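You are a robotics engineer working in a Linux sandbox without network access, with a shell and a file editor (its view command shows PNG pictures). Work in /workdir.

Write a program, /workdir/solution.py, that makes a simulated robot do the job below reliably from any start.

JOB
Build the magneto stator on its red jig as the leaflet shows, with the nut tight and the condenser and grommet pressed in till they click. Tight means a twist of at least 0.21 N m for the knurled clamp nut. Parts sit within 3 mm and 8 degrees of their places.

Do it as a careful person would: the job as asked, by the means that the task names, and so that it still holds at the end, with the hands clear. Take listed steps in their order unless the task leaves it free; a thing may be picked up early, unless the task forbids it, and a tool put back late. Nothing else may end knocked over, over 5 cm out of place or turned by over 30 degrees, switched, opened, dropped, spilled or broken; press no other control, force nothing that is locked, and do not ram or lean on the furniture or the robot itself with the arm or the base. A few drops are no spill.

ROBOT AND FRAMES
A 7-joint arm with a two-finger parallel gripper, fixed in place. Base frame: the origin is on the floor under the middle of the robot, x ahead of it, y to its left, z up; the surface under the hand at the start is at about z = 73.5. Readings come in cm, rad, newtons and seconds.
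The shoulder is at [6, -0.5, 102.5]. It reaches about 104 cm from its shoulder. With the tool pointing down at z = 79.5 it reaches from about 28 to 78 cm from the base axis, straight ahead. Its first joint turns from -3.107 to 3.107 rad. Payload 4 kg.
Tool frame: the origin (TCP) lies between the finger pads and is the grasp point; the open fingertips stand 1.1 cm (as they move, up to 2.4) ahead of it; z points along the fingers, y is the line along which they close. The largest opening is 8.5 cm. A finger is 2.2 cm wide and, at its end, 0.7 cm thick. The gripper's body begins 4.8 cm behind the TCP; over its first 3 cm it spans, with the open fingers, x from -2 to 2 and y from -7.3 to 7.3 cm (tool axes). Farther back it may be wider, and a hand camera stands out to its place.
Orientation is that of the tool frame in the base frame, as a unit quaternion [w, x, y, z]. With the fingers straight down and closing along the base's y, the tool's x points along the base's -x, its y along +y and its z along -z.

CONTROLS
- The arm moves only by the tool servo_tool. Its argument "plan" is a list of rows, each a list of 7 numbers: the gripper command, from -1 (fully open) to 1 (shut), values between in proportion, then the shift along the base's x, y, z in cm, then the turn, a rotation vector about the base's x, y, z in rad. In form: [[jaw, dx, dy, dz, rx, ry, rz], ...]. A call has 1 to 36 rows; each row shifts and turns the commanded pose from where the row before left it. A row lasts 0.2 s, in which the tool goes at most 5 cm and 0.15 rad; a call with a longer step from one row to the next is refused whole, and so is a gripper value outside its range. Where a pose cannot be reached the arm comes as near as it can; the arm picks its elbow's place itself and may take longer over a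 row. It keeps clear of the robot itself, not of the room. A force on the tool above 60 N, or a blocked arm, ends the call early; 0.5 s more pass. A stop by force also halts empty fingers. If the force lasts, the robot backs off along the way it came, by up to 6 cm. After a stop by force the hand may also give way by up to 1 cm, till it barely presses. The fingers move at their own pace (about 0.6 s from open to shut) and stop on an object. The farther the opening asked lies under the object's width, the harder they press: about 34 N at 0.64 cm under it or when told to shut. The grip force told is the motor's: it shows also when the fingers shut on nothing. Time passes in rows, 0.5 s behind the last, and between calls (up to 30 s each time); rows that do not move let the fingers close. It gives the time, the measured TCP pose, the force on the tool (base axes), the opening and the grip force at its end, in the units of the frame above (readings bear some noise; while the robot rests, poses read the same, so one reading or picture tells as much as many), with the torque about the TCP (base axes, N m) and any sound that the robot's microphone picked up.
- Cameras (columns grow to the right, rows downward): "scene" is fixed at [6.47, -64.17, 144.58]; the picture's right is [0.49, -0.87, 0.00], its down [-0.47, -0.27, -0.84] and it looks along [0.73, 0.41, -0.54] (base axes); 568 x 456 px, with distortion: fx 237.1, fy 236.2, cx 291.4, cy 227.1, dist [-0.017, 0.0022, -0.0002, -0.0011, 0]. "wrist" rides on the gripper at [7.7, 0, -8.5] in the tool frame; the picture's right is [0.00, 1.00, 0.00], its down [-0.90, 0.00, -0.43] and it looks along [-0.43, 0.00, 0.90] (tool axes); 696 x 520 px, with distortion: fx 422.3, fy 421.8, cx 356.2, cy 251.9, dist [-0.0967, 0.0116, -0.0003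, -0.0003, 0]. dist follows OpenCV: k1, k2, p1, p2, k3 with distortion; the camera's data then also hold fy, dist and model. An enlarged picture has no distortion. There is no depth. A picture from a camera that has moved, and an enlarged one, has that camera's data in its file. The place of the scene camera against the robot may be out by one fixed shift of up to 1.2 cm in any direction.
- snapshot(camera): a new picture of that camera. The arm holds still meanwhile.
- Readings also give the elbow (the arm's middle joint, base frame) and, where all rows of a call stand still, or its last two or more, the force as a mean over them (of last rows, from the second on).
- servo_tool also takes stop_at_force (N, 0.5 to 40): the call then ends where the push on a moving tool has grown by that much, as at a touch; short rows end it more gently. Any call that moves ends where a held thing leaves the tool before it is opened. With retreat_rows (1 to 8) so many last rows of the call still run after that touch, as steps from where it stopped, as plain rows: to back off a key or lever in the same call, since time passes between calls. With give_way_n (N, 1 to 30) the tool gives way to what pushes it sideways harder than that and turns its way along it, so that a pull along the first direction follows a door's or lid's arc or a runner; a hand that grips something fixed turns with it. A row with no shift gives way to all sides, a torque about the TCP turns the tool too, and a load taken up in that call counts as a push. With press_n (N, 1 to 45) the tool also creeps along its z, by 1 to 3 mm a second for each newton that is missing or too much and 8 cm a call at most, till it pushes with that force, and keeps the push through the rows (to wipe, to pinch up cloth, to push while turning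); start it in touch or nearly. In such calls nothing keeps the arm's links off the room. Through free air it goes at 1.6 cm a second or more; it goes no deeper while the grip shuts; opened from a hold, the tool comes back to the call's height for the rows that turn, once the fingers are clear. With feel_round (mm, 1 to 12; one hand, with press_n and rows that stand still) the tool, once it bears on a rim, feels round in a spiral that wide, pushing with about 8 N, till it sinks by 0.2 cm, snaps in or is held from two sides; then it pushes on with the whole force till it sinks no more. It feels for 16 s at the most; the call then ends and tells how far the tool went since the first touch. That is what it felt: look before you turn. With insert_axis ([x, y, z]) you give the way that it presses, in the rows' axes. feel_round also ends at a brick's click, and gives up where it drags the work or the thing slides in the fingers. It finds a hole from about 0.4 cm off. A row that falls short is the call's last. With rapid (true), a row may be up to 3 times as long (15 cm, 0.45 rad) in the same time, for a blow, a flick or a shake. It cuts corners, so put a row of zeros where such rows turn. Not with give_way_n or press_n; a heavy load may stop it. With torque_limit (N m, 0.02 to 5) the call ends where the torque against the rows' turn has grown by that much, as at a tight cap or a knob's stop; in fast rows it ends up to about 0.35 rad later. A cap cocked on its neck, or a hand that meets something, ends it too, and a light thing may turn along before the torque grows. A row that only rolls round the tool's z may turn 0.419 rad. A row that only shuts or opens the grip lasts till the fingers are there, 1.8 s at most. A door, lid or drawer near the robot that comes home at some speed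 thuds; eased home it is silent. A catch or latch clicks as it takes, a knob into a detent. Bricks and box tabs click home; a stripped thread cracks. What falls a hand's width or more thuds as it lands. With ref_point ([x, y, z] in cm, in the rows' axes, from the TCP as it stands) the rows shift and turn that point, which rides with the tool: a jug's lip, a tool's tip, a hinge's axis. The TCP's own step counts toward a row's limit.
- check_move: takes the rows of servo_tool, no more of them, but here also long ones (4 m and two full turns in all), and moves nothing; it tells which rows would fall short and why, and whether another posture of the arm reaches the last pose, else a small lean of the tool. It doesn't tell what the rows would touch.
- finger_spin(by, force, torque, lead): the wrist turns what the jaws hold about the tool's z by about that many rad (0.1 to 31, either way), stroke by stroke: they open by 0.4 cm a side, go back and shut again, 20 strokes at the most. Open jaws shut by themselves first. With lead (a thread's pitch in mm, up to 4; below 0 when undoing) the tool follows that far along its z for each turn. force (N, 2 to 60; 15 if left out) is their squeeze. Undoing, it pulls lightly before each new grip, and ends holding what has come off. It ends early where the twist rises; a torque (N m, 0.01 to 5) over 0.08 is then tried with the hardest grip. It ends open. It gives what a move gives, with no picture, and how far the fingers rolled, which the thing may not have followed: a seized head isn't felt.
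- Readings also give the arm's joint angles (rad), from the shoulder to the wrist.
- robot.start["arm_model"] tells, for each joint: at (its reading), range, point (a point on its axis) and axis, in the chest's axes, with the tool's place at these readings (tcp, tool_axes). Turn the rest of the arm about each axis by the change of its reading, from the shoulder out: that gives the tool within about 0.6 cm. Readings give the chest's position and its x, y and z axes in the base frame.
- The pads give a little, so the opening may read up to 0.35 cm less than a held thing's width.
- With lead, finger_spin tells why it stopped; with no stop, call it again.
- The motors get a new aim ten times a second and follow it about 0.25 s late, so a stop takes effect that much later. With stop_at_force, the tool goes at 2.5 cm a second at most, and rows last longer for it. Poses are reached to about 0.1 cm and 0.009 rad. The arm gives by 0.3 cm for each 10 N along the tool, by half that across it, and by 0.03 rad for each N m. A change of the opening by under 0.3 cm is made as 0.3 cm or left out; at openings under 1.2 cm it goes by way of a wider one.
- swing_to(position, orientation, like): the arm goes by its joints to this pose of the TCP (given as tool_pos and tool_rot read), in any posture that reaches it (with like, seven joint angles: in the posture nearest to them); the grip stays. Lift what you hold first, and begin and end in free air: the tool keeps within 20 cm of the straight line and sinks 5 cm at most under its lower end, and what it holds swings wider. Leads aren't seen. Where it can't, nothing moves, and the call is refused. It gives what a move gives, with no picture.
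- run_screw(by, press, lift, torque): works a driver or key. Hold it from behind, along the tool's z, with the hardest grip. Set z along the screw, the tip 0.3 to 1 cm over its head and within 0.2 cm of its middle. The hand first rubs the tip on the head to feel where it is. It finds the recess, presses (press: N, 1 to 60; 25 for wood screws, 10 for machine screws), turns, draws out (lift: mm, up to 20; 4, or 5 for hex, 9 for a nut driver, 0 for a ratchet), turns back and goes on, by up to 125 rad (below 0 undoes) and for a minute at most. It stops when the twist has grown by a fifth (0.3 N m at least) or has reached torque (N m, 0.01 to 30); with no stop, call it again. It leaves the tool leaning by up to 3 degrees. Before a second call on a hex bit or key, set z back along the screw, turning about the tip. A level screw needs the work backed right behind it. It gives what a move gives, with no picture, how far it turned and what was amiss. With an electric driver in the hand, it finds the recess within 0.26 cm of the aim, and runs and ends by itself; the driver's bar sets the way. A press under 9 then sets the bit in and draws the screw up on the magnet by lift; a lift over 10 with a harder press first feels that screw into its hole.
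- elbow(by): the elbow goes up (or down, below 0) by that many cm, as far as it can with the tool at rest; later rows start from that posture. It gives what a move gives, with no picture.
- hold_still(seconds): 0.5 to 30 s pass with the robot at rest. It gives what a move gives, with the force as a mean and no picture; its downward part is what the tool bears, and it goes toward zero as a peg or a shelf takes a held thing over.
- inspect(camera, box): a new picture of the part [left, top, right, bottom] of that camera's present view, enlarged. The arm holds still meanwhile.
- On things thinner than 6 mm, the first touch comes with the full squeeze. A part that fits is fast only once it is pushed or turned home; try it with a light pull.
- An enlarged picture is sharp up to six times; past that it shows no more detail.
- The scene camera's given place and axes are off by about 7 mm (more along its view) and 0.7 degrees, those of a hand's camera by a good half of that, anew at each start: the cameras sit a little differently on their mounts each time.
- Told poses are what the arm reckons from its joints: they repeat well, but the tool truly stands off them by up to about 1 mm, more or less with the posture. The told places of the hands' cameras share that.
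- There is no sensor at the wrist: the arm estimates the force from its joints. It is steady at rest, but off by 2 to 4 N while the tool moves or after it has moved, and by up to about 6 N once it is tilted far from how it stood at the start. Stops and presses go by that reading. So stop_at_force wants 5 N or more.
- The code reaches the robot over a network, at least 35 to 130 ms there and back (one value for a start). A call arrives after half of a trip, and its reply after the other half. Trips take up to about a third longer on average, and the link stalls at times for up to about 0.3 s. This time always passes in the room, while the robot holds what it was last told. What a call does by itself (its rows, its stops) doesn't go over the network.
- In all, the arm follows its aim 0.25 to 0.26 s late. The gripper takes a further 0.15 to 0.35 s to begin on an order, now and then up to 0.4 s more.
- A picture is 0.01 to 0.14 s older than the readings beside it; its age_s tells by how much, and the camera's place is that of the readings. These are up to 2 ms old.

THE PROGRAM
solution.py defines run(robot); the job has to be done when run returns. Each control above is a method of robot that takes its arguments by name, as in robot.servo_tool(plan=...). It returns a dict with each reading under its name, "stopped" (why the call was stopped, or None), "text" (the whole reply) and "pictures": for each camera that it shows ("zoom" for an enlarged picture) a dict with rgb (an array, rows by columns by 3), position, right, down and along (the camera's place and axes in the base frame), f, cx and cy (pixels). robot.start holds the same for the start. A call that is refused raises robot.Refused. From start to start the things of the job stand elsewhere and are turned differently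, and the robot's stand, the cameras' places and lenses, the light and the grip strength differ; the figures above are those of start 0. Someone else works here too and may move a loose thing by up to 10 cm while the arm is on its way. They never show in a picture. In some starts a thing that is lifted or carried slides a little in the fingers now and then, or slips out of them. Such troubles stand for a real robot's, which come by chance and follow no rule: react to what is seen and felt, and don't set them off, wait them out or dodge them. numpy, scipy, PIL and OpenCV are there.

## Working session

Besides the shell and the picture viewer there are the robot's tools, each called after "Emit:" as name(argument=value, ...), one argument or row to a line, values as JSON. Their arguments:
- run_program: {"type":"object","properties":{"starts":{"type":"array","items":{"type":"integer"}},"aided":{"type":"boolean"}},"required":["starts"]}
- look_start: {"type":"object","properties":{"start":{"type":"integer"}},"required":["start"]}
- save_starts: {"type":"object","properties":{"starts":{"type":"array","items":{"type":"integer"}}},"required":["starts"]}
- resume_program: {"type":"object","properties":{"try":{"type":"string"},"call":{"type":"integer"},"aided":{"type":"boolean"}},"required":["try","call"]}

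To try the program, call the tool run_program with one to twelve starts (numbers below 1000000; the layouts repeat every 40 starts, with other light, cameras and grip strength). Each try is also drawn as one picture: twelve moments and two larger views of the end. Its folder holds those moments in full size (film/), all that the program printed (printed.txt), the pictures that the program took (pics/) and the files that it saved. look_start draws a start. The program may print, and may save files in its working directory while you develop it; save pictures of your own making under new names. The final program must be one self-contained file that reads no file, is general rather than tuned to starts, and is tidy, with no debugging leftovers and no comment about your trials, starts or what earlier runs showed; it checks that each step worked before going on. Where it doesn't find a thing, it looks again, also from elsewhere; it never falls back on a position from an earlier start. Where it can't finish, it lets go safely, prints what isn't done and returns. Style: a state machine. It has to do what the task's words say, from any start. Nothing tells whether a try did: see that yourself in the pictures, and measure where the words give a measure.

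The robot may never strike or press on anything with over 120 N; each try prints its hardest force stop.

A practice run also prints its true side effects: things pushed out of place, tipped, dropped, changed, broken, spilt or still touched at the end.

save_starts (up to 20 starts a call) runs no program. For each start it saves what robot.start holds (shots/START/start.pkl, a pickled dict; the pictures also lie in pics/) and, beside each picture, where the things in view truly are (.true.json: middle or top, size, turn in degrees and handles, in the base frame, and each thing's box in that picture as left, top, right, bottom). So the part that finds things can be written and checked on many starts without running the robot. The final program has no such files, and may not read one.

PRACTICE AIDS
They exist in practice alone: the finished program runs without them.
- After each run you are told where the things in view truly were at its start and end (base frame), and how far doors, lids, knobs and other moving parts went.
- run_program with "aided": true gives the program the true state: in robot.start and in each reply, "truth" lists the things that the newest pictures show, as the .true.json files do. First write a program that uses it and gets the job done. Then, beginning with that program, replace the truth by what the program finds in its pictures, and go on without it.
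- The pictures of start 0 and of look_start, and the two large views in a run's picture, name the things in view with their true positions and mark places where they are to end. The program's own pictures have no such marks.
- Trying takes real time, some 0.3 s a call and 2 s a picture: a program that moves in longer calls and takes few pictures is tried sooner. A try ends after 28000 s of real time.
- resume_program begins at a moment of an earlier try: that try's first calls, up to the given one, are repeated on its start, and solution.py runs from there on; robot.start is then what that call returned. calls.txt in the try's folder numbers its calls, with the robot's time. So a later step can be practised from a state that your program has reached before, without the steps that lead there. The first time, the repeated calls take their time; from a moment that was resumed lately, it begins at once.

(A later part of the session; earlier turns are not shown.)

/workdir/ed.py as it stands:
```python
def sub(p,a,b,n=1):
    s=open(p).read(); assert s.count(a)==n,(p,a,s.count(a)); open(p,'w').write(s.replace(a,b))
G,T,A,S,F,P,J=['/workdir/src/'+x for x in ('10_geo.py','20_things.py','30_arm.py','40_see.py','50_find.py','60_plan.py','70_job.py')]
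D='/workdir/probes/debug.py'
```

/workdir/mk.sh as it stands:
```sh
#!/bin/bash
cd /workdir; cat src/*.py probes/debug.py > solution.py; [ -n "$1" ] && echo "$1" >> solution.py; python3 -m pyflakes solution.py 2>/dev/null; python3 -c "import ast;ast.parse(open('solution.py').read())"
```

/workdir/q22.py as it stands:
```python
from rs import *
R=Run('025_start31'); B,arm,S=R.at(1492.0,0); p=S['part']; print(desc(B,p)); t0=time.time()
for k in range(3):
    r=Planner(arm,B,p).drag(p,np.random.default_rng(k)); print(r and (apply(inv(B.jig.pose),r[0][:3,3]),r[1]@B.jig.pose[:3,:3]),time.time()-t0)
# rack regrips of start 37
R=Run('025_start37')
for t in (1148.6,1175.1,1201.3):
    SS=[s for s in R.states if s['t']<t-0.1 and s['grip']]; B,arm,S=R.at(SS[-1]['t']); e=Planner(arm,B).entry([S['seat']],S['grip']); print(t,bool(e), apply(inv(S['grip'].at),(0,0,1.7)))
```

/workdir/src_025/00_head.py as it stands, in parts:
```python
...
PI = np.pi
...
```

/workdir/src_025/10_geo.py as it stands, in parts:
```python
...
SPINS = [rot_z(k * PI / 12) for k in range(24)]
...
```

```bash
cd /workdir && cat src/60_plan.py
```

```text
# ---------------------------------------------------------------- planning grips and ways

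NOTHING = np.zeros((0, 3))
DETOUR = 6


class Grip:
    """The tool's pose in the frame of the part that it holds, with the opening.

    Only a grip that is square to the part's faces will do for building it in.
    """

    def __init__(self, kind, at, width, square=True):
        self.kind, self.at, self.width, self.square = kind, at, width, square

    def part(self, tool):
        return Part(self.kind, tool @ inv(self.at))


def grips_round(pinch, angle):
    """Tool poses, in a part's frame, that hold two faces from this angle; and how poorly each does."""
    at, width, a, b = pinch
    faces = apply(rot_y(-angle), np.mgrid[-a:a:5j, 0:1, -b:b:9j].reshape(3, -1).T)
    aside, deep = np.meshgrid([0, 0.3, -0.3, 0.6, -0.6, 0.85, -0.85], np.arange(-0.3, 1.45, 0.1))
    aside, deep = aside.reshape(-1, 1), deep.reshape(-1, 1)
    cover = (np.clip((1.1 - abs(faces[:, 0] - aside)) / 0.15, 0, 1) *
             np.clip((deep - faces[:, 2]) / 0.1, 0, 1)).mean(1)
    costs = 3 * (1 - cover) ** 2 + 0.2 * abs(aside[:, 0]) + 0.8 * aside[:, 0] ** 4 + 0.3 * abs(deep[:, 0] - faces[:, 2].max() - 0.2)
    good = np.flatnonzero(cover > 0.22)
    return np.array([at @ rot_y(angle) @ shift(aside[k, 0], 0, deep[k, 0] - tip(width)) for k in good]), costs[good]


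class Planner:
    """Chooses grips, places and ways that keep the hand clear of all that is known."""

    def __init__(self, arm, bench, target=None):
        self.arm, self.bench, self.relief = arm, bench, bench.relief(target)

    def stand_costs(self, tools, width, play, caution=1.0, leeway=0.0):
        """What it costs to have the hand at each of some poses that lie close together.

        With leeway the fingers may, at a high cost, pass close by things and stop that much short on them.
        """
        first = tools[0]
        if not (self.arm.reaches(first) and self.arm.reaches(moved(first, 6 * EZ))):
            return np.full(len(tools), np.inf)
        body = HAND_BODY @ first[:3, :3].T
        body = body[body[:, 2] + first[2, 3] < self.relief.at(body + first[:3, 3], 2.5) + 3]
        pts = finger_points(round(width, 1), play) @ first[:3, :3].T + tools[:, None, :3, 3]
        close = self.relief.room(pts, 0.1) < 0.1
        free = self.relief.room(pts) > 0.1 - leeway if leeway else ~close
        if len(body):
            free &= self.relief.room(body + tools[:, None, :3, 3], 0.9) > 0.6 - leeway
        cramped = sum(self.relief.room(pts, grow) < high for grow, high in ((0.1, 0.18), (0.2, 0.1), (0.4, 0.1)))
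        return np.where(free, 0.35 * caution * cramped + 2 * close, np.inf)

    def handiest(self, tools):
        """Of some poses for the empty hand, the one that is the easiest to take."""
        return min(tools, key=lambda T: min(self.stand_costs(T[None], self.arm.asked, 0)[0], 9) +
                   20 * (not self.arm.reaches(T)) + 0.2 * self.arm.effort(T) + 0.3 * self.arm.awkward(T))

    def seat_poses(self, seat, grip):
        """The poses in which a part that is held so may go into its seat."""
        turns = [spin @ same for spin in (SPINS if seat.kind.is_round else SPINS[:1]) for same in seat.kind.same]
        return [pose for pose in (seat.pose @ T for T in turns) if tilt_of(pose @ grip) < seat.tilt]

    def seat_costs(self, seat, pose, grips, width, play=0.3, leeway=0.0):
        tools = moved(pose, -seat.way * seat.spare) @ grips
        costs = self.stand_costs(tools, width, play, 0.4, leeway) + 0.8 * tilt_of(tools[0]) / max(seat.tilt, 0.2)
        if seat.kind is NUT:
            costs += np.where(norm((tools[:, :3, 3] - seat.middle)[:, :2]) > 0.15, np.inf, 0)
        if seat.kind in COILS:
            costs += 0 if abs(tools[0, :3, 1] @ seat.way) < 0.3 else np.inf
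            costs += self.stand_costs(moved(pose, -seat.way * seat.run) @ grips, width, 0, 0.2, leeway)
        return costs + 0.3 * self.arm.awkward(tools[0])

    def rests(self, kind, grips, width):
        """For each way of setting the part down from these grips: its turn, the flips left, drops and costs."""
        tool = grips[0, :3, :3]
        for axis, flips in kind.ways_to_lie(tool[:, 2]):
            if abs(axis @ tool[:, 1]) < 0.5 and axis @ tool[:, 2] > np.cos(MOST_TILT):
                floor = (kind.model.corners @ axis).max() - grips[:, :3, 3] @ axis
                drops = np.maximum((finger_points(round(width, 1), 0.45) @ (axis @ tool)).max() + 0.15 - floor, 0)
                fits = drops < (0.9 if flips else {PEG: 0.01, GROMMET: 0.45, CONDENSER: 0.2}.get(kind, 0.9))
                fits &= kind is not PEG or flips > 0 or axis @ tool[:, 2] > 0.95
                fits &= (HAND_BODY @ (axis @ tool)).max() + 0.7 < floor + drops
                costs = DETOUR * (flips + 1) + 2.5 * drops + 2 * (1 - axis @ tool[:, 2])
                yield frame(turn=turn_between(axis, -EZ)), flips, drops, np.where(fits, costs, np.inf)

    def use_costs(self, seat, kind, grips, width):
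        """What each grip costs once the part is up: in its seat, or else at a stop on the way there."""
        costs = [np.full(len(grips), np.inf)] + [rest[3] for rest in self.rests(kind, grips, width)]
        if seat:
            costs += [self.seat_costs(seat, pose, grips, width) for pose in self.seat_poses(seat, grips[0])]
        for hole in self.bench.stopovers(kind)[::2] if tilt_of(grips[0]) > 0.2 else ():
            costs += [self.seat_costs(hole, pose, grips, width) + DETOUR for pose in self.seat_poses(hole, grips[0])[::2]]
        return np.min(costs, 0)

    def pick(self, part, seat, shunned=(), least=np.inf):
        """The best grip on the part, if one costs under least, and the play to give the fingers."""
        kind, options, tables = part.kind, [], {}
        level = np.arctan2(part.pose[2, 1], part.pose[2, 0])
        for n, (at, width, _, _) in enumerate(kind.pinches):
            for spin in SPINS if kind.is_round or kind.is_wide else SPINS[::12]:
                spin = rot_z(level * kind.is_round) @ spin
                spin = spin if kind.is_round or kind.is_wide else at @ spin @ inv(at)
                slope = abs((part.pose @ spin @ at)[2, 1])
                for angle in np.arange(72 if slope < 0.5 else 0):
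                    tool = part.pose @ spin @ at @ rot_y(angle * PI / 36)
                    if tilt_of(tool) < MOST_TILT and self.arm.reaches(moved(tool, -2 * tool[:3, 2])):
                        cost = slope + 0.5 * tilt_of(tool) + 0.08 * self.arm.effort(tool)
                        cost += 2 * sum(gap(tool, T)[1] < 0.4 for T in shunned if gap(tool, T)[0] < 4)
                        options.append((cost + 0.3 * self.arm.awkward(tool), n, angle, spin))
        best = None
        for cost, n, angle, spin in sorted(options, key=lambda option: option[0]):
            if cost > least:
                break
            width, key = kind.pinches[n][1], (n, angle, kind.is_round or spin.tobytes())
            if (n, angle) not in tables:
                tables[n, angle] = grips_round(kind.pinches[n], angle * PI / 36)
            grips, costs = tables[n, angle]
            if key not in tables:
                tables[key] = self.use_costs(seat, kind, spin @ grips, width)
            costs = cost + costs + tables[key]
            grips, costs = spin @ grips[costs < least], costs[costs < least]
            for play, extra in ((0.55, 0), (0.25, 0.7)) if len(grips) else ():
                total = costs + extra + self.stand_costs(part.pose @ grips, width, play)
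                if total.min() < least:
                    best, least = (Grip(kind, grips[total.argmin()], width), play), total.min()
        return best

    def clutch(self, part, shunned=()):
        """Any hold that has room and is good enough to move the part, square to its faces or not."""
        pts, options = apply(part.pose, part.kind.model.corners), []
        slides = np.array([shift(x, 0, z) for x in (0, 0.3, -0.3, 0.6, -0.6) for z in (0.3, 0.15, 0)])
        for yaw, lean, heel in product(np.arange(36) * PI / 18, np.arange(-5, 6) * 0.15, (0, 0.22, -0.22)):
            T = upright(part.middle, yaw) @ rot_x(heel) @ rot_y(lean)
            own = apply(inv(T), pts)
            a, b = (own[side > side.max() - 0.1] for side in (own[:, 1], -own[:, 1]))
            width, deep = np.ptp(own[:, 1]), max(a[:, 2].min(), b[:, 2].min(), -0.4) + 0.1
            skew = norm(np.maximum(np.maximum(a.min(0) - b.max(0), b.min(0) - a.max(0)), 0)[::2]) / width
            if skew < 0.45:
                middle = (a.mean(0) + b.mean(0)) / 2
                tools = T @ shift(middle[0], middle[1], deep - tip(width)) @ slides
                costs = self.stand_costs(tools, width, 0.2) + np.repeat([0, 0.2, 0.2, 0.6, 0.6], 3)
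                costs += np.tile([0, 0.3, 0.8], 5) + 4 * skew + tilt_of(T) + 2 * abs(heel)
                tool = tools[costs.argmin()]
                again = sum(gap(tool, U)[1] < 0.3 and gap(tool, U)[0] < 4 for U in shunned)
                options.append((costs.min() + 2 * again + 0.08 * self.arm.effort(tool), tool, width))
        cost, tool, width = min(options, key=lambda option: option[0])
        return (Grip(part.kind, inv(part.pose) @ tool, width, False), 0.2) if cost < np.inf else None

    def drag(self, part, rng):
        """Where to set the shut fingertips on the part, and the shift that takes it out into the open."""
        pts, options = apply(part.pose, part.kind.model.skin[0]), []
        top = pts[pts[:, 2] > pts[:, 2].max() - 0.15].mean(0) + EZ * (tip(0) + 0.1)
        slides = np.array([shift(x, y) for x in (0, 0.5, -0.5) for y in (0, 0.4, -0.4)])
        for way, yaw in product(SPINS[:, :3, 0], np.arange(12) * PI / 6):
            if min(self.relief.room(pts + far * way) for far in (0.5, 1.5, 2.5)) > min(self.relief.room(pts), 0) - 0.2:
                tools = upright(top, yaw) @ slides
                costs = sum(self.stand_costs(shift(*far * way) @ tools, 0, 0, 0.3, 0.1) for far in (0, 1.2, 2.5))
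                costs += norm(slides[:, :3, 3]) + 0.08 * self.arm.effort(tools[0]) + 0.5 * rng.random()
                costs += sum(self.relief.room(pts + 1.5 * way, grow) < -0.3 for grow in (0.3, 0.6, 0.9, 1.2, 1.5))
                options.append((costs.min(), tools[costs.argmin()], 2.5 * way))
        cost, tool, way = min(options, key=lambda option: option[0], default=(np.inf, None, None))
        return (tool, way) if cost < np.inf else None

    def entry(self, seats, grip):
        """The seat that the held part can best go into as it is held, and its pose in there."""
        options = [(self.seat_costs(seat, pose, grip.at[None], grip.width, 0.3, 0.12)[0] +
                    0.08 * self.arm.effort(pose @ grip.at), seat, pose)
                   for seat in seats if seat.kind is grip.kind and grip.square for pose in self.seat_poses(seat, grip.at)]
        options = [option for option in options if option[0] < np.inf]
        return min(options, key=lambda option: option[0])[1:] if options else None

    def free_spots(self, radius):
        """Level places with that much room round them, well apart, each with its cost."""
        spots = apply(self.bench.jig.pose, np.mgrid[-24:13:2, -28:29:2, 0:1].reshape(3, -1).T)
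        spots[:, 2] = self.relief.at(spots)
        costs = 0.02 * norm(spots - self.arm.pose[:3, 3])
        costs += 0.08 * abs(norm((spots - self.arm.shoulder)[:, :2]) - 54)
        costs += sum(self.relief.at(spots, grow) > spots[:, 2] + 0.1 for grow in (4, 7))
        chosen = []
        for k in np.argsort(costs):
            if (len(chosen) < 16 and spots[k, 2] < self.relief.table + 1.1 and self.relief.level_round(spots[k], radius)
                    and all(norm(spots[k] - spot) > 5 for _, spot in chosen)):
                chosen.append((costs[k], spots[k]))
        return chosen

    def rest_pose(self, grip, seat):
        """A pose in which to let the held part go, such that it can be taken on from there, and its drop."""
        kind, options = grip.kind, []
        spots = self.free_spots(kind.model.radius + 2)
        for turn, flips, (drop,), (cost,) in self.rests(kind, grip.at[None], grip.width):
            lying = turn @ frame(-kind.model.middle)
            lying = moved(lying, -EZ * apply(lying, kind.model.corners)[:, 2].min())
            for (extra, spot), spin in product(spots, SPINS[::2]):
                pose, outward = moved(spin @ lying, spot), unit((spot - self.arm.shoulder)[:2])
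                T = moved(pose, EZ * drop) @ grip.at
                extra += self.stand_costs(T[None], grip.width, 0.45)[0] + abs(pose[:2, 2] @ outward)
                if extra < np.inf:
                    extra += 0.1 * self.arm.effort(T) + 0.3 * self.arm.awkward(T)
                    options.append((min(cost, 30 + drop) + extra, flips, pose, drop))
        tried = []
        for _, flips, pose, drop in sorted(options, key=lambda option: option[0]):
            if len(tried) < 30 and all(gap(pose, T)[0] > 7 or gap(pose, T)[1] > 0.6 for T, _ in tried):
                tried.append((pose, drop))
                if not seat or self.pick(Part(kind, pose), seat, least=DETOUR * (flips + 1) - 0.3):
                    return pose, drop
        return tried[0] if tried else None

    def clear(self, poses, load, width):
        """Whether hand and load keep well clear all along these poses."""
        pts = np.vstack([HAND_BODY, finger_points(round(width, 1), 0.3)[::3], load])
        return all(self.relief.room(at, 2.5) > 0.9 and at[:, 2].min() > self.relief.table + 4.4
                   for at in (apply(T, pts) for T in poses))

    def route(self, goal, load=NOTHING):
        """Poses that lead up, across and down to the goal, clear of everything; or None."""
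        start, roll = self.arm.aim, self.arm.roll
        middle = (start[:3, 3] + goal[:3, 3]) / 2
        inward = unit((self.arm.shoulder - middle) * (1, 1, 0))
        width = max(self.arm.width, self.arm.asked)
        for back in (None, 4, 12):
            low, high = sorted([start[2, 3], goal[2, 3]])
            for z in [*(high + np.array([0, 2, 4, 6.5, 10, 14, 19])), *np.arange(low, high, 1.5)[::-1]]:
                stops = [moved(T, EZ * max(z - T[2, 3], 0)) for T in (start, goal)]
                if back:
                    yaw = yaw_and_lean(self.arm.between(start, roll, goal)[0](0.5))[0]
                    stops.insert(1, upright(np.r_[(middle + back * inward)[:2], z], yaw))
                across = self.arm.path(stops[1:], (stops[0], roll))
                if all(self.arm.passes(T) for T in across) and self.clear([stops[0], *across], load, width):
                    return self.arm.path([T for T, U in zip([*stops, goal], [start, *stops]) if max(gap(T, U)) > 0.005])
        return None

    def outlooks(self, eyes, point, distance):
        """Tool poses from which the point shows, the handiest first."""
        bearing = np.arctan2(*(point - self.arm.shoulder)[1::-1])
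        options = []
        for yaw in bearing + 0.3 + np.arange(12) * PI / 6:
            for slant in (0.3, 0.55, 0.8, 1.0):
                for side in (-0.25, 0, 0.25):
                    T = eyes.viewpoint(point, yaw, distance, slant, side)
                    cost = 0.03 * gap(T, self.arm.pose)[0] + 2 * abs(slant - 0.52) + 0.5 * abs(side)
                    if self.arm.reaches(T):
                        options.append((cost + 0.35 * self.arm.effort(T) + 0.3 * self.arm.awkward(T), T))
        ranked, below = [], point - self.bench.jig.pose[:3, 3]
        for cost, T in options:
            way = unit((T @ eyes.mount)[:3, 3] - point)
            if self.bench.seats[0].filled and below[2] < 0:
                cost += 2 * np.clip(RIM + 2 - norm(below - way * below[2] / way[2]), 0, 3)
            hidden = self.relief.room(point + way * np.arange(2.2, 15, 0.3)[:, None], 0.4) < 0.3
            if self.clear([T], NOTHING, OPEN):
                ranked.append((cost + 3 * hidden, T, way))
        return ranked
```

```bash
cd /workdir && python3 - <<'E'
from ed import *
sub(P,"for way, yaw in product(SPINS[:, :3, 0], np.arange(12) * PI / 6):","for way, yaw in product([spin[:3, 0] for spin in SPINS], np.arange(12) * PI / 6):")
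E
./mk.sh; python3 q22.py
```

```text
peg [-12.1   6.4  -3.6] t90 sinf/1.00
(array([-12.243,   6.969,  -0.422]), array([-2.5  , -0.004,  0.007])) 0.4350452423095703
(array([-12.243,   6.969,  -0.422]), array([-2.5  , -0.004,  0.007])) 0.8136041164398193
(array([-12.243,   6.969,  -0.422]), array([-2.5  , -0.004,  0.007])) 1.172071933746338
1148.6 True [0.023 0.    2.378]
1175.1 True [ 0.021 -0.     2.361]
1201.3 True [-0.003  0.     2.377]
```

```bash
cd /workdir && cat src/70_job.py
```

```text
# ---------------------------------------------------------------- the job

NUT_TWIST = 0.3
CLICKERS = GROMMET, CONDENSER
SIDESTEPS = np.array([(0, -1), (1, 0), (-1, 0), (0, 1), (1, -1), (-1, -1), (1, 1), (-1, 1)])


class GiveUp(Exception):
    """The job can't be finished."""


class Setback(Exception):
    """A step went wrong and has to be tried again."""


def red_patches(view, z):
    """Jig poses for the red patches in a view, with how far each is from the jig's size."""
    r, g, b = np.moveaxis(view.smooth + 4, 2, 0)
    red = ((r > 1.55 * g) & (g < 1.45 * b) & (r > 1.4 * b)).astype(np.uint8)
    count, label = cv2.connectedComponents(cv2.morphologyEx(red, cv2.MORPH_CLOSE, np.ones((5, 5))))
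    patches = [np.argwhere(label == k)[:, ::-1] for k in range(1, count)]
    boxes = [cv2.minAreaRect(view.ground(uv, z)[:, :2].astype(np.float32)) for uv in patches if len(uv) > 40]
    return [(norm(np.array(sides) - 12), frame((*middle, z + 1.2), EZ * np.radians(angle)))
            for middle, sides, angle in boxes]


class Job:
    """The state machine: each state is a method that returns the next state."""

    def __init__(self, robot):
        self.arm = Arm(robot)
        self.eyes = Eyes(self.arm)
        self.rng = np.random.default_rng(0)
        self.bench = self.overview = self.seat = self.target = None
        self.part = self.grip = self.guess = self.lost_at = None
        self.tries, self.shunned, self.cramped, self.trouble = Counter(), [], [], ''
        self.reviewed = False

    def run(self):
        state = self.find_jig
        while state:
            try:
                state = state()
            except (Setback, self.arm.robot.Refused, ValueError, cv2.error) as setback:
                self.trouble, state = str(setback), self.recover
            except GiveUp as reason:
                self.trouble, state = str(reason), self.give_up

    def attempt(self, what, most):
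        """Counts a try for the present seat; returns how many went before it."""
        self.tries[self.seat, what] += 1
        if self.tries[self.seat, what] > most:
            raise GiveUp(f'too many tries at {what}')
        return self.tries[self.seat, what] - 1

    # ------------------------------------------------------------ moving and looking

    def planner(self, target=None):
        return Planner(self.arm, self.bench, target)

    def held(self):
        return self.grip.part(self.arm.pose)

    def holds(self):
        return self.grip and abs(self.arm.width - self.grip.width + 0.1) < 0.45

    def check_hold(self):
        if self.grip and not self.holds():
            raise Setback('the part has left the fingers')

    def let_go(self, play=0.45):
        self.part, width, self.grip = self.held(), self.grip.width, None
        self.arm.grip(width + 2 * play)

    def go(self, goal):
        """Travels to the goal, clear of everything."""
        load = apply(inv(self.grip.at), self.grip.kind.model.skin[0][::4]) if self.grip else NOTHING
        poses = self.planner().route(goal, load)
        if poses is None:
            raise Setback('no free way')
        if self.arm.follow(poses) and gap(self.arm.pose, goal)[0] > 0.25:
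            self.arm.move(goal)
        self.check_hold()
        off, askew = gap(self.arm.pose, goal)
        if self.arm.stopped or off > 0.4 or askew > 0.06:
            raise Setback('the arm did not arrive')

    def rise(self, height):
        self.arm.move(moved(self.arm.aim, EZ * height), step=2.5)

    def withdraw(self):
        """Draws the held part from under the plate or out of its seat, if need be, and lifts it clear."""
        seat, part = self.target, self.held()
        out = self.bench.way_out(part)
        if out.any():
            self.arm.creep(moved(self.arm.aim, out + 0.3 * unit(out + EZ * norm(out))), 10, 0.3)
        elif seat.engages(part):
            if self.arm.creep(moved(self.arm.aim, -seat.way * (seat.run + 0.5 - seat.short(part))), 25, 0.3):
                self.check_hold()
                return False
        self.arm.move(moved(self.arm.aim, 3 * EZ), step=1.0)
        self.check_hold()
        return True

    def look(self, point, radius, count=2, distance=24, whim=0.0):
        """Views of the point from several sides; whim makes the choice of sides less regular."""
        self.arm.asked, views, planner = OPEN, [], self.planner()
        for _ in range(count):
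            options = planner.outlooks(self.eyes, point, distance)
            costs = [cost + whim * self.rng.random() +
                     sum(12 * max(0.5 - norm(way - unit(v.eye - point)), 0) for v in views)
                     for cost, _, way in options]
            goal = next((options[k][1] for k in np.argsort(costs)[:12] if planner.route(options[k][1])), None)
            if goal is not None:
                self.go(goal)
                views.append(self.eyes.snap(point, radius))
        return views

    def refit_grip(self, view):
        """Measures how the held part sits in the fingers, where it may have slid.

        One view tells little along its rays, so there the likeliest shift is taken: hardly any
        for a part that sits firm, and one up or down for a part that has slid.
        """
        view.width, part = self.grip.width, self.grip.part(view.tool)
        model, about = part.kind.model, moved(view.tool, part.middle - view.tool[:3, 3])
        swing = 1 / max(1, model.radius / 2)
        firm = Fit([view], model, part.pose, 0.3, (),
                   trust(part.pose, about, (0.12, 0.04, 0.05), (0.02, 0.06 * swing, 0.02)))
        slid = Fit([view], model, part.pose, 0.9, (),
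                   trust(part.pose, about, (0.4, 0.05, 0.4), (0.04, 0.3 * swing, 0.05)))
        fit = slid if slid.support > firm.support + 0.1 else firm
        if fit.support > 0.55:
            ray, off = unit(part.middle - view.eye), apply(fit.pose, model.middle) - part.middle
            slide = max(norm(cross(off, ray)) - 0.08, 0)
            firmly = ray / np.array([0.06 + slide, 0.06 + slide, 0.035 + 5 * slide]) ** 2
            back = firmly @ off / (firmly @ ray + (4 * model.radius) ** 2)
            self.grip.at = inv(moved(fit.pose, -back * ray)) @ view.tool
        return fit.support > 0.55

    # ------------------------------------------------------------ getting to know the bench

    def find_jig(self):
        n = self.attempt('finding the jig', 9)
        bearing = (0, -0.6, 0.6)[n % 3] + 0.25 * (n // 3)
        point = np.r_[(self.arm.shoulder + apply(rot_z(bearing), (55 - 5 * (n // 3), 0, 0)))[:2], TABLE_TOP]
        self.arm.asked, self.eyes.mount = OPEN, CAMERA
        self.arm.face_front()
        self.arm.move(self.eyes.viewpoint(point, bearing + 0.2, 46, 0.3))
        self.overview = self.eyes.snap()
        patches = [(miss, pose) for miss, pose in red_patches(self.overview, TABLE_TOP + 3)
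                   if norm((pose[:3, 3] - self.arm.shoulder)[:2]) < 75]
        miss, self.guess = min(patches, key=lambda patch: patch[0], default=(9, None))
        return self.calibrate if miss < 3 + n // 3 else self.find_jig

    def calibrate(self):
        jig, arm, eyes, views = self.guess, self.arm, self.eyes, []
        point = jig[:3, 3]
        bearing = np.arctan2(*(point - arm.shoulder)[1::-1])
        for yaw, slant, side in ((0.2, 0.15, -0.24), (0.2, 0.55, 0.24), (1.7, 0.45, 0),
                                 (3.3, 0.15, 0.24), (3.3, 0.4, -0.24)):
            arm.move(eyes.viewpoint(point, bearing + yaw, 25.5, slant, side))
            views.append(eyes.snap(point, 7.5))
        held = trust(jig, jig, 1, (0.01, 0.01, 0.2))
        poses = [Fit(views, JIG, jig @ rot_z(k * PI / 2), 1.5, held=held).pose for k in range(4)]
        jig = max(poses, key=lambda pose: sum(
            np.log(sample(v.smooth, v.pixels(apply(pose @ TRIANGLE, [[[0, 0, 0]]])))[0, 0, 1] + 20) for v in views))
        arm.move(eyes.viewpoint(apply(jig, (-16, 0, TABLE_Z)), bearing + 1.7, 30, 0.1))
        finger_views = []
        for width in (5.0, 2.0):
            arm.grip(width)
            finger_views.append(eyes.snap(apply(arm.pose, (0, 0, 0.5)), 3.0))
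        jig = eyes.calibrate(views, finger_views, jig)
        if Fit(views, JIG, jig, 0.05, held=trust(jig, jig, 0.002, 0.0005)).support < 0.75:
            return self.find_jig
        self.bench = Bench(jig, views)
        return self.survey

    def survey(self):
        """Looks over the whole bench, cell by cell; farther out from the third time on."""
        n, bench, seen = self.attempt('searching the bench', 4), self.bench, []
        xs, ys = ((-15, 1, 17), (27, 9, -9, -27)) if n < 2 else ((-30, -13, 4, 20), range(45, -46, -18))
        for row, y in enumerate(ys):
            for x in xs[::-1 if row % 2 else 1]:
                point = apply(bench.jig.pose, (x, y, BOARD_Z))
                seen += [(view, point) for view in self.look(point, 11.5, 1, 36, n + bool(self.seat))]
        if not self.seat:
            bench.find_leaflet([self.overview] + [v for v, point in seen if apply(inv(bench.leaflet), point)[0] > -9])
        bench.loose = []
        for view, point in seen:
            bench.study([view], point, 12.5, afresh=False)
        return self.choose if self.seat else self.next_seat

    # ------------------------------------------------------------ getting a part

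    def next_seat(self):
        seats = self.bench.seats
        self.seat = self.target = next((seat for seat in seats if not seat.filled), None)
        self.shunned, self.cramped, self.lost_at = [], [], None
        if not self.reviewed and self.seat in (None, next((s for s in seats if s.kind is PEG), None)):
            return self.review
        if not self.seat:
            return self.finish
        return self.check if self.seat.tried else self.choose

    def choose(self):
        """Settles on the loose part to fetch next."""
        def merit(part):
            return (min(part.score / part.kind.model.radius ** 2, 5.5) + 0.5 * part.flips +
                    4 * self.bench.aloft(part.middle) - 0.01 * norm(part.middle - self.arm.pose[:3, 3]) -
                    2 * sum(norm(part.middle - place) < 1 for place in self.cramped))

        right = [part for part in self.bench.loose if part.kind is self.seat.kind]
        if self.lost_at is not None or not right:
            return self.search
        self.part = max(right, key=merit)
        return self.locate

    def search(self):
        """Looks for a missing part: round where it was last, among doubtful finds, then everywhere.

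        Everywhere means in turn the bench, the stator and the part's own seat.
        """
        self.attempt('finding it', 30)
        bench, point, self.lost_at = self.bench, self.lost_at, None
        if point is not None:
            point[2] = bench.jig.pose[2, 3] + BOARD_Z
            bench.study(self.look(point, 13, 1, 38, 1), point, 14)
            close = bench.seats[0].filled and norm(point - bench.jig.pose[:3, 3]) < 18
            return self.search_stator if close and bench.lacks(self.seat.kind) > 0 else self.choose
        doubtful = [part for part in bench.loose + bench.lumps if part.views < 2 and self.seat.kind in part.rivals
                    and (part in bench.lumps or bench.lacks(part.kind) < 0)]
        if not doubtful:
            n = self.attempt('searching everywhere', 12)
            return (self.survey, self.search_stator if bench.seats[0].filled else self.survey, self.check)[n % 3]
        part = min(doubtful, key=lambda part: part.score / part.kind.model.radius ** 2)
        part.views = 2
        bench.study(self.look(part.middle, part.kind.model.radius + 3.5), part.middle, part.kind.model.radius + 2)
        return self.choose

    def search_stator(self):
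        """Looks on top of the stator, then goes round it, looking under its rim."""
        n, bench = self.attempt('searching the stator', 8), self.bench
        bench.study_stator(self.look(bench.jig.pose[:3, 3] + 2 * EZ, 8, 3, 27, 2 * min(n, 2)))
        for pole in POLES:
            if bench.lacks(self.seat.kind) > 0:
                point = apply(bench.jig.pose @ pole @ rot_z(n * PI / 6), (RIM, 0, BOARD_Z))
                bench.study(self.look(point + 2 * EZ, 7, 1, 27, min(n, 2)), point, 5, afresh=False)
        return self.choose

    def locate(self):
        """Takes a close look at the chosen part and at what lies round it."""
        n = self.attempt('looking at it', 60)
        kind, point, radius = self.part.kind, self.part.middle, self.part.kind.model.radius + 3
        views = self.look(point, radius + 0.5, 2, 22 + radius * 0.6, min(n / 4, 2))
        found = self.bench.study_stator(views) if self.bench.aloft(point) else self.bench.study(views, point, radius - 1)
        found = [part for part in found if part.kind is kind]
        if not found:
            self.lost_at = point
            return self.choose
        self.part = min(found, key=lambda part: norm(part.middle - point))
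        return self.pick if norm(self.part.middle - point) < 2 else self.locate

    def pick(self):
        self.attempt('picking it up', 24)
        arm, part = self.arm, self.part
        planner = self.planner(part)
        choice = planner.pick(part, self.seat if part.kind is self.seat.kind else None, self.shunned)
        if not choice and self.attempt('finding a hold on it', 24) % 2 == 0:
            choice = planner.clutch(part, self.shunned)
        if not choice:
            return self.make_room
        grip, play = choice
        tool = part.pose @ grip.at
        up = -tool[:3, 2] if planner.relief.cellar else unit(EZ - tool[2, 1] * tool[:3, 1])
        self.shunned.append(tool)
        arm.asked = grip.width + 2 * play
        self.go(moved(tool, 3.2 * up))
        view = self.eyes.snap(part.middle, part.kind.model.radius + 0.8)
        held = trust(part.pose, frame(part.middle), (0.08, 0.08, 0.01), (0.004, 0.004, 0.04))
        fit = Fit([view], part.kind.model, part.pose, 0.3, self.bench.standing()[1:], held)
        if fit.seen > 3 * part.kind.model.radius:
            if fit.support < 0.5 or Part(part.kind, fit.pose).miss(part.pose)[0] > 0.35:
                return self.locate
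            part.pose = Part(part.kind, fit.pose).like(part.pose)
        tool = part.pose @ grip.at
        arm.move(moved(tool, 2.2 * up))
        arm.creep(tool, 7, 0.3)
        if gap(arm.pose, tool)[0] > 0.25:
            raise Setback('the fingers met something')
        grip.at = stepped(grip.at, step_between(tool, arm.pose) * (1, 0, 1, 0, 1, 0))
        arm.grip(0)
        if not grip.square and arm.width > 1:
            grip.width = arm.width
        self.grip, self.target = grip, self.seat
        self.bench.loose.remove(part)
        self.check_hold()
        if not self.withdraw():
            return self.insert
        self.shunned.pop()
        return self.carry

    def make_room(self):
        """Turns to a neighbour that is in the fingers' way, if there is one."""
        n, part = self.attempt('making room to grip it', 12), self.part
        self.cramped.append(part.middle)
        near = [other for other in self.bench.loose if other is not part and
                norm(other.middle - part.middle) < other.kind.model.radius + part.kind.model.radius + 1 + n]
        near = [other for other in near if all(norm(other.middle - place) > 1 for place in self.cramped)]
        if not near or part.kind is not self.seat.kind:
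            return self.nudge
        self.part = min(near, key=lambda other: norm(other.middle - part.middle) - other.kind.model.radius)
        return self.locate

    def nudge(self):
        """Drags a part that can't be gripped where it lies out into the open, under the fingertips."""
        arm, part = self.arm, self.part
        plan = self.planner(part).drag(part, self.rng)
        if plan:
            tool, way = plan
            arm.asked = 0
            self.go(moved(tool, 2 * EZ))
            arm.creep(moved(tool, -0.4 * EZ), 5)
            arm.move(moved(arm.aim, way), step=0.25, press_n=6)
            self.rise(4)
            part.pose = moved(part.pose, way / 2)
        return self.choose

    def carry(self):
        """Takes the held part over its seat if it can go in as it is held."""
        self.attempt('carrying it', 24)
        planner, grip = self.planner(), self.grip
        entry = planner.entry([self.seat], grip) or planner.entry(self.bench.stopovers(grip.kind), grip)
        if not entry:
            return self.set_down
        seat, pose = entry
        self.target = seat
        self.go(moved(pose, EZ * (2.6 if seat.kind in COILS else 1.2) - seat.way * (seat.run + 0.3)) @ grip.at)
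        return self.align

    def set_down(self):
        """Puts the held part on a free spot, as near to upright as the grip allows."""
        arm, grip = self.arm, self.grip
        rest = self.planner().rest_pose(grip, self.seat if grip.kind is self.seat.kind else None)
        if not rest:
            raise Setback('no free spot')
        pose, drop = rest
        pose = moved(pose, EZ * drop)
        self.go(moved(pose, 2 * EZ) @ grip.at)
        self.refit_grip(self.eyes.snap(self.held().middle, grip.kind.model.radius + 0.9))
        pose = Part(grip.kind, pose).like(self.held().pose)
        arm.move(moved(pose, 0.7 * EZ) @ grip.at)
        arm.creep(moved(pose, EZ * (0 if drop > 0.2 else -0.4)) @ grip.at, 5, 0.08)
        self.check_hold()
        return self.leave

    def leave(self):
        """Lets go of a part that is to be picked up again."""
        self.let_go()
        self.rise(4)
        self.bench.loose.append(self.part)
        return self.locate if self.part.kind is self.seat.kind else self.choose

    # ------------------------------------------------------------ building it in

    def align(self):
        """Brings the held part to the mouth of its seat, by views that show them both."""
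        arm, seat, grip = self.arm, self.target, self.grip
        for n in range(4):
            view = self.eyes.snap(self.held().middle - EZ * (n == 0), max(grip.kind.model.radius, 3.2) + 0.5)
            if not self.refit_grip(view):
                self.withdraw()
                return self.set_down
            self.bench.refit([view], seat.carrier, [grip.part(view.tool).solid])
            pose = seat.like(self.held().pose)
            tool = moved(pose, -seat.way * (seat.run + 0.3)) @ grip.at
            off, askew = gap(arm.aim, tool)
            if n == 0:
                if self.planner().seat_costs(seat, pose, grip.at[None], grip.width, 0, 0.25) == np.inf:
                    self.rise(2)
                    return self.carry if self.attempt('finding room for the fingers', 9) % 2 == 0 else self.set_down
                arm.move(moved(tool, EZ * (arm.aim[2, 3] - tool[2, 3])))
            touched = arm.creep(tool, 7, 0.4)
            self.check_hold()
            if touched:
                raise Setback('the part met something')
            if off < 0.12 and askew < 0.03:
                break
        return self.insert

    def enter(self, spread):
        """Slides the held part into its seat, seeking the way in where it catches; False if none is found."""
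        arm, seat = self.arm, self.target
        beyond = 0.25 if seat.kind is NUT or not seat.spare else 0
        end = moved(seat.like(self.held().pose), seat.way * (beyond - seat.spare)) @ self.grip.at
        arm.creep(end, 7, 0.1)
        for aside in spread * SIDESTEPS if seat.kind in COILS else ():
            if self.holds() and not seat.takes(self.held()):
                aim = moved(end, seat.pose[:3, 1:3] @ aside)
                arm.move(moved(aim, -seat.way * (seat.run + 0.2 - seat.spare)), step=0.5)
                arm.creep(aim, 7, 0.1)
        if self.holds() and not seat.takes(self.held()) and seat.kind not in COILS:
            arm.feel()
            self.check_hold()
            self.refit_grip(self.eyes.snap(self.held().middle, seat.kind.model.radius + 0.9))
        self.check_hold()
        return seat.takes(self.held())

    def insert(self):
        arm, seat = self.arm, self.target
        n, arm.clicked = self.attempt('fitting it' if seat is self.seat else 'standing it in the rack', 9), False
        if not self.enter(0.08 * (1 + n % 3)) and self.withdraw():
            return self.set_down if n % 3 == 2 else self.carry
        if seat is not self.seat:
            return self.leave
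        seat.tried = True
        if seat.kind is NUT:
            return self.tighten
        if seat.kind in CLICKERS:
            self.click_home()
        self.let_go(0.3)
        self.rise(4)
        seat.locked = seat.kind in CLICKERS and arm.clicked
        return self.push_coil if seat.kind in COILS else self.check

    def click_home(self):
        """Presses harder and harder till the part clicks, then eases off."""
        for force in (22, 29, 36, 43):
            if not self.arm.bear_down(force) or self.arm.clicked:
                break
        self.arm.bear_down(8)

    def push_coil(self):
        """Pushes the coil home with a finger on either side of its pole."""
        arm, seat = self.arm, self.seat
        n = self.attempt('pushing it home', 5)
        yaw, arm.asked = np.arctan2(seat.way[1], seat.way[0]), 1.95
        home = seat.middle - seat.way * 1.85 + EZ * (tip(arm.asked) - 0.25)
        start = self.planner().handiest([upright(home - seat.way * (seat.run - 0.6), yaw + a) for a in (0, PI)])
        self.go(moved(start, 2.5 * EZ))
        if arm.creep(start, 7, 0.5):
            raise Setback('the fingers met something')
        arm.creep(moved(start, seat.way * seat.run), 7 + 3 * n, 0.15)
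        arm.move(moved(arm.aim, -seat.way * 0.5))
        self.rise(5)
        return self.check

    def press(self):
        """Pushes the part down into its seat with the fingertips."""
        arm, seat = self.arm, self.seat
        n = self.attempt('pressing it in', 4)
        arm.asked = 0
        top = apply(self.part.pose, seat.kind.model.corners)[:, 2].max() + tip(0)
        tool = self.planner().handiest([upright((*seat.middle[:2], top), yaw) for yaw in np.arange(12) * PI / 6])
        self.go(moved(tool, EZ))
        arm.clicked = seat.locked
        arm.creep(moved(tool, -0.5 * EZ), 6, 0.12)
        if seat.kind in CLICKERS:
            self.click_home()
        else:
            arm.bear_down(8 + 6 * n)
        self.rise(5)
        seat.locked = seat.kind in CLICKERS and arm.clicked
        return self.check

    def tighten(self):
        """Spins the nut down, and makes sure that it takes the twist."""
        arm, seat, width = self.arm, self.seat, NUT.pinches[0][1]
        self.attempt('tightening it', 4)
        self.grip, lowest = None, seat.middle[2] - 0.35 + tip(width)
        for n in range(6):
            arm.call('finger_spin', by=31, force=20, torque=NUT_TWIST + 0.05, lead=1.25)
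            firm, arm.asked = 'twist' in str(arm.stopped), width + 1.4
            arm.move(upright((*seat.middle[:2], max(lowest, arm.pose[2, 3] - 0.35)), yaw_and_lean(arm.pose)[0]))
            if firm or n > 2:
                arm.grip(0)
                seat.locked = arm.meets_twist(NUT_TWIST)
                arm.grip(width + 1.4)
                if seat.locked:
                    break
        self.rise(5)
        return self.check

    def check(self):
        """Looks whether the part sits in its seat, and if not, what it needs."""
        seat, bench = self.seat, self.bench
        n = self.attempt('checking it', 16)
        for whim in (min(n, 2), 3, 3):
            views = self.look(seat.middle, max(seat.kind.model.radius, 3.5) + 0.5, 2, 24, whim)
            self.bench.refit(views, seat.carrier, [seat.solid])
            self.part = bench.seated(views, seat)
            if self.part:
                break
        else:
            seat.tried, self.lost_at = False, seat.middle if seat.tried else None
            return self.choose
        short, pushes = seat.short(self.part), self.tries[seat, 'pressing it in']
        if seat.kind in CLICKERS:
            seat.locked |= short < 0.1 and pushes > 1
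        home = short < (0.36 if seat.kind.is_wide else 0.22 + 0.04 * pushes)
        if home and (seat.locked or seat.kind not in (NUT, *CLICKERS)):
            if seat.kind.is_wide:
                seat.pose = moved(self.part.pose, seat.way * short)
            seat.filled, self.reviewed = True, False
            return self.next_seat
        if seat.kind in COILS:
            return self.push_coil
        if seat.kind not in (PLATE, CORE, WASHER, NUT):
            return self.press
        bench.loose.append(self.part)
        seat.tried = False
        return self.pick

    def review(self):
        """Looks the stator over from all round: what no longer sits right is checked again."""
        self.attempt('looking the stator over', 5)
        bench = self.bench
        views = self.look(bench.jig.pose[:3, 3] + 2 * EZ, 8.5, 3, 27)
        for carrier in bench.seats[1::-1]:
            bench.refit(views, carrier, [])
        for seat in bench.seats:
            if seat.filled and not seat.kind.is_wide and seat.kind is not WASHER:
                part = bench.seated(views, seat)
                seat.filled = bool(part) and seat.short(part) < 0.25
        self.reviewed = True
        return self.next_seat

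    # ------------------------------------------------------------ setbacks and endings

    def recover(self):
        self.attempt(f'getting on after "{self.trouble}"', 10)
        self.attempt('getting on after setbacks', 30)
        if self.holds():
            return self.carry if self.withdraw() else self.insert
        if self.grip:
            self.lost_at, self.grip = self.held().middle, None
            self.seat.tried |= norm((self.lost_at - self.seat.middle)[:2]) < 3
        self.rise(4)
        if not self.seat:
            return self.find_jig if not self.bench else self.next_seat if self.bench.loose else self.survey
        return self.check if self.seat.tried else self.choose

    def give_up(self):
        with suppress(Setback, self.arm.robot.Refused):
            if self.holds() and self.withdraw():
                self.set_down()
        with suppress(self.arm.robot.Refused):
            if self.holds():
                self.arm.creep(moved(self.arm.aim, -20 * EZ), 5, 0.2)
                self.let_go()
            self.rise(8)
        left = [seat.kind.name for seat in self.bench.seats if not seat.filled] if self.bench else ['everything']
        print(f'Stopped: {self.trouble}. Not done: {", ".join(left) or "the last check"}.')

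    def finish(self):
        self.rise(5)
        print('The stator is built.')


def run(robot):
    Job(robot).run()
```

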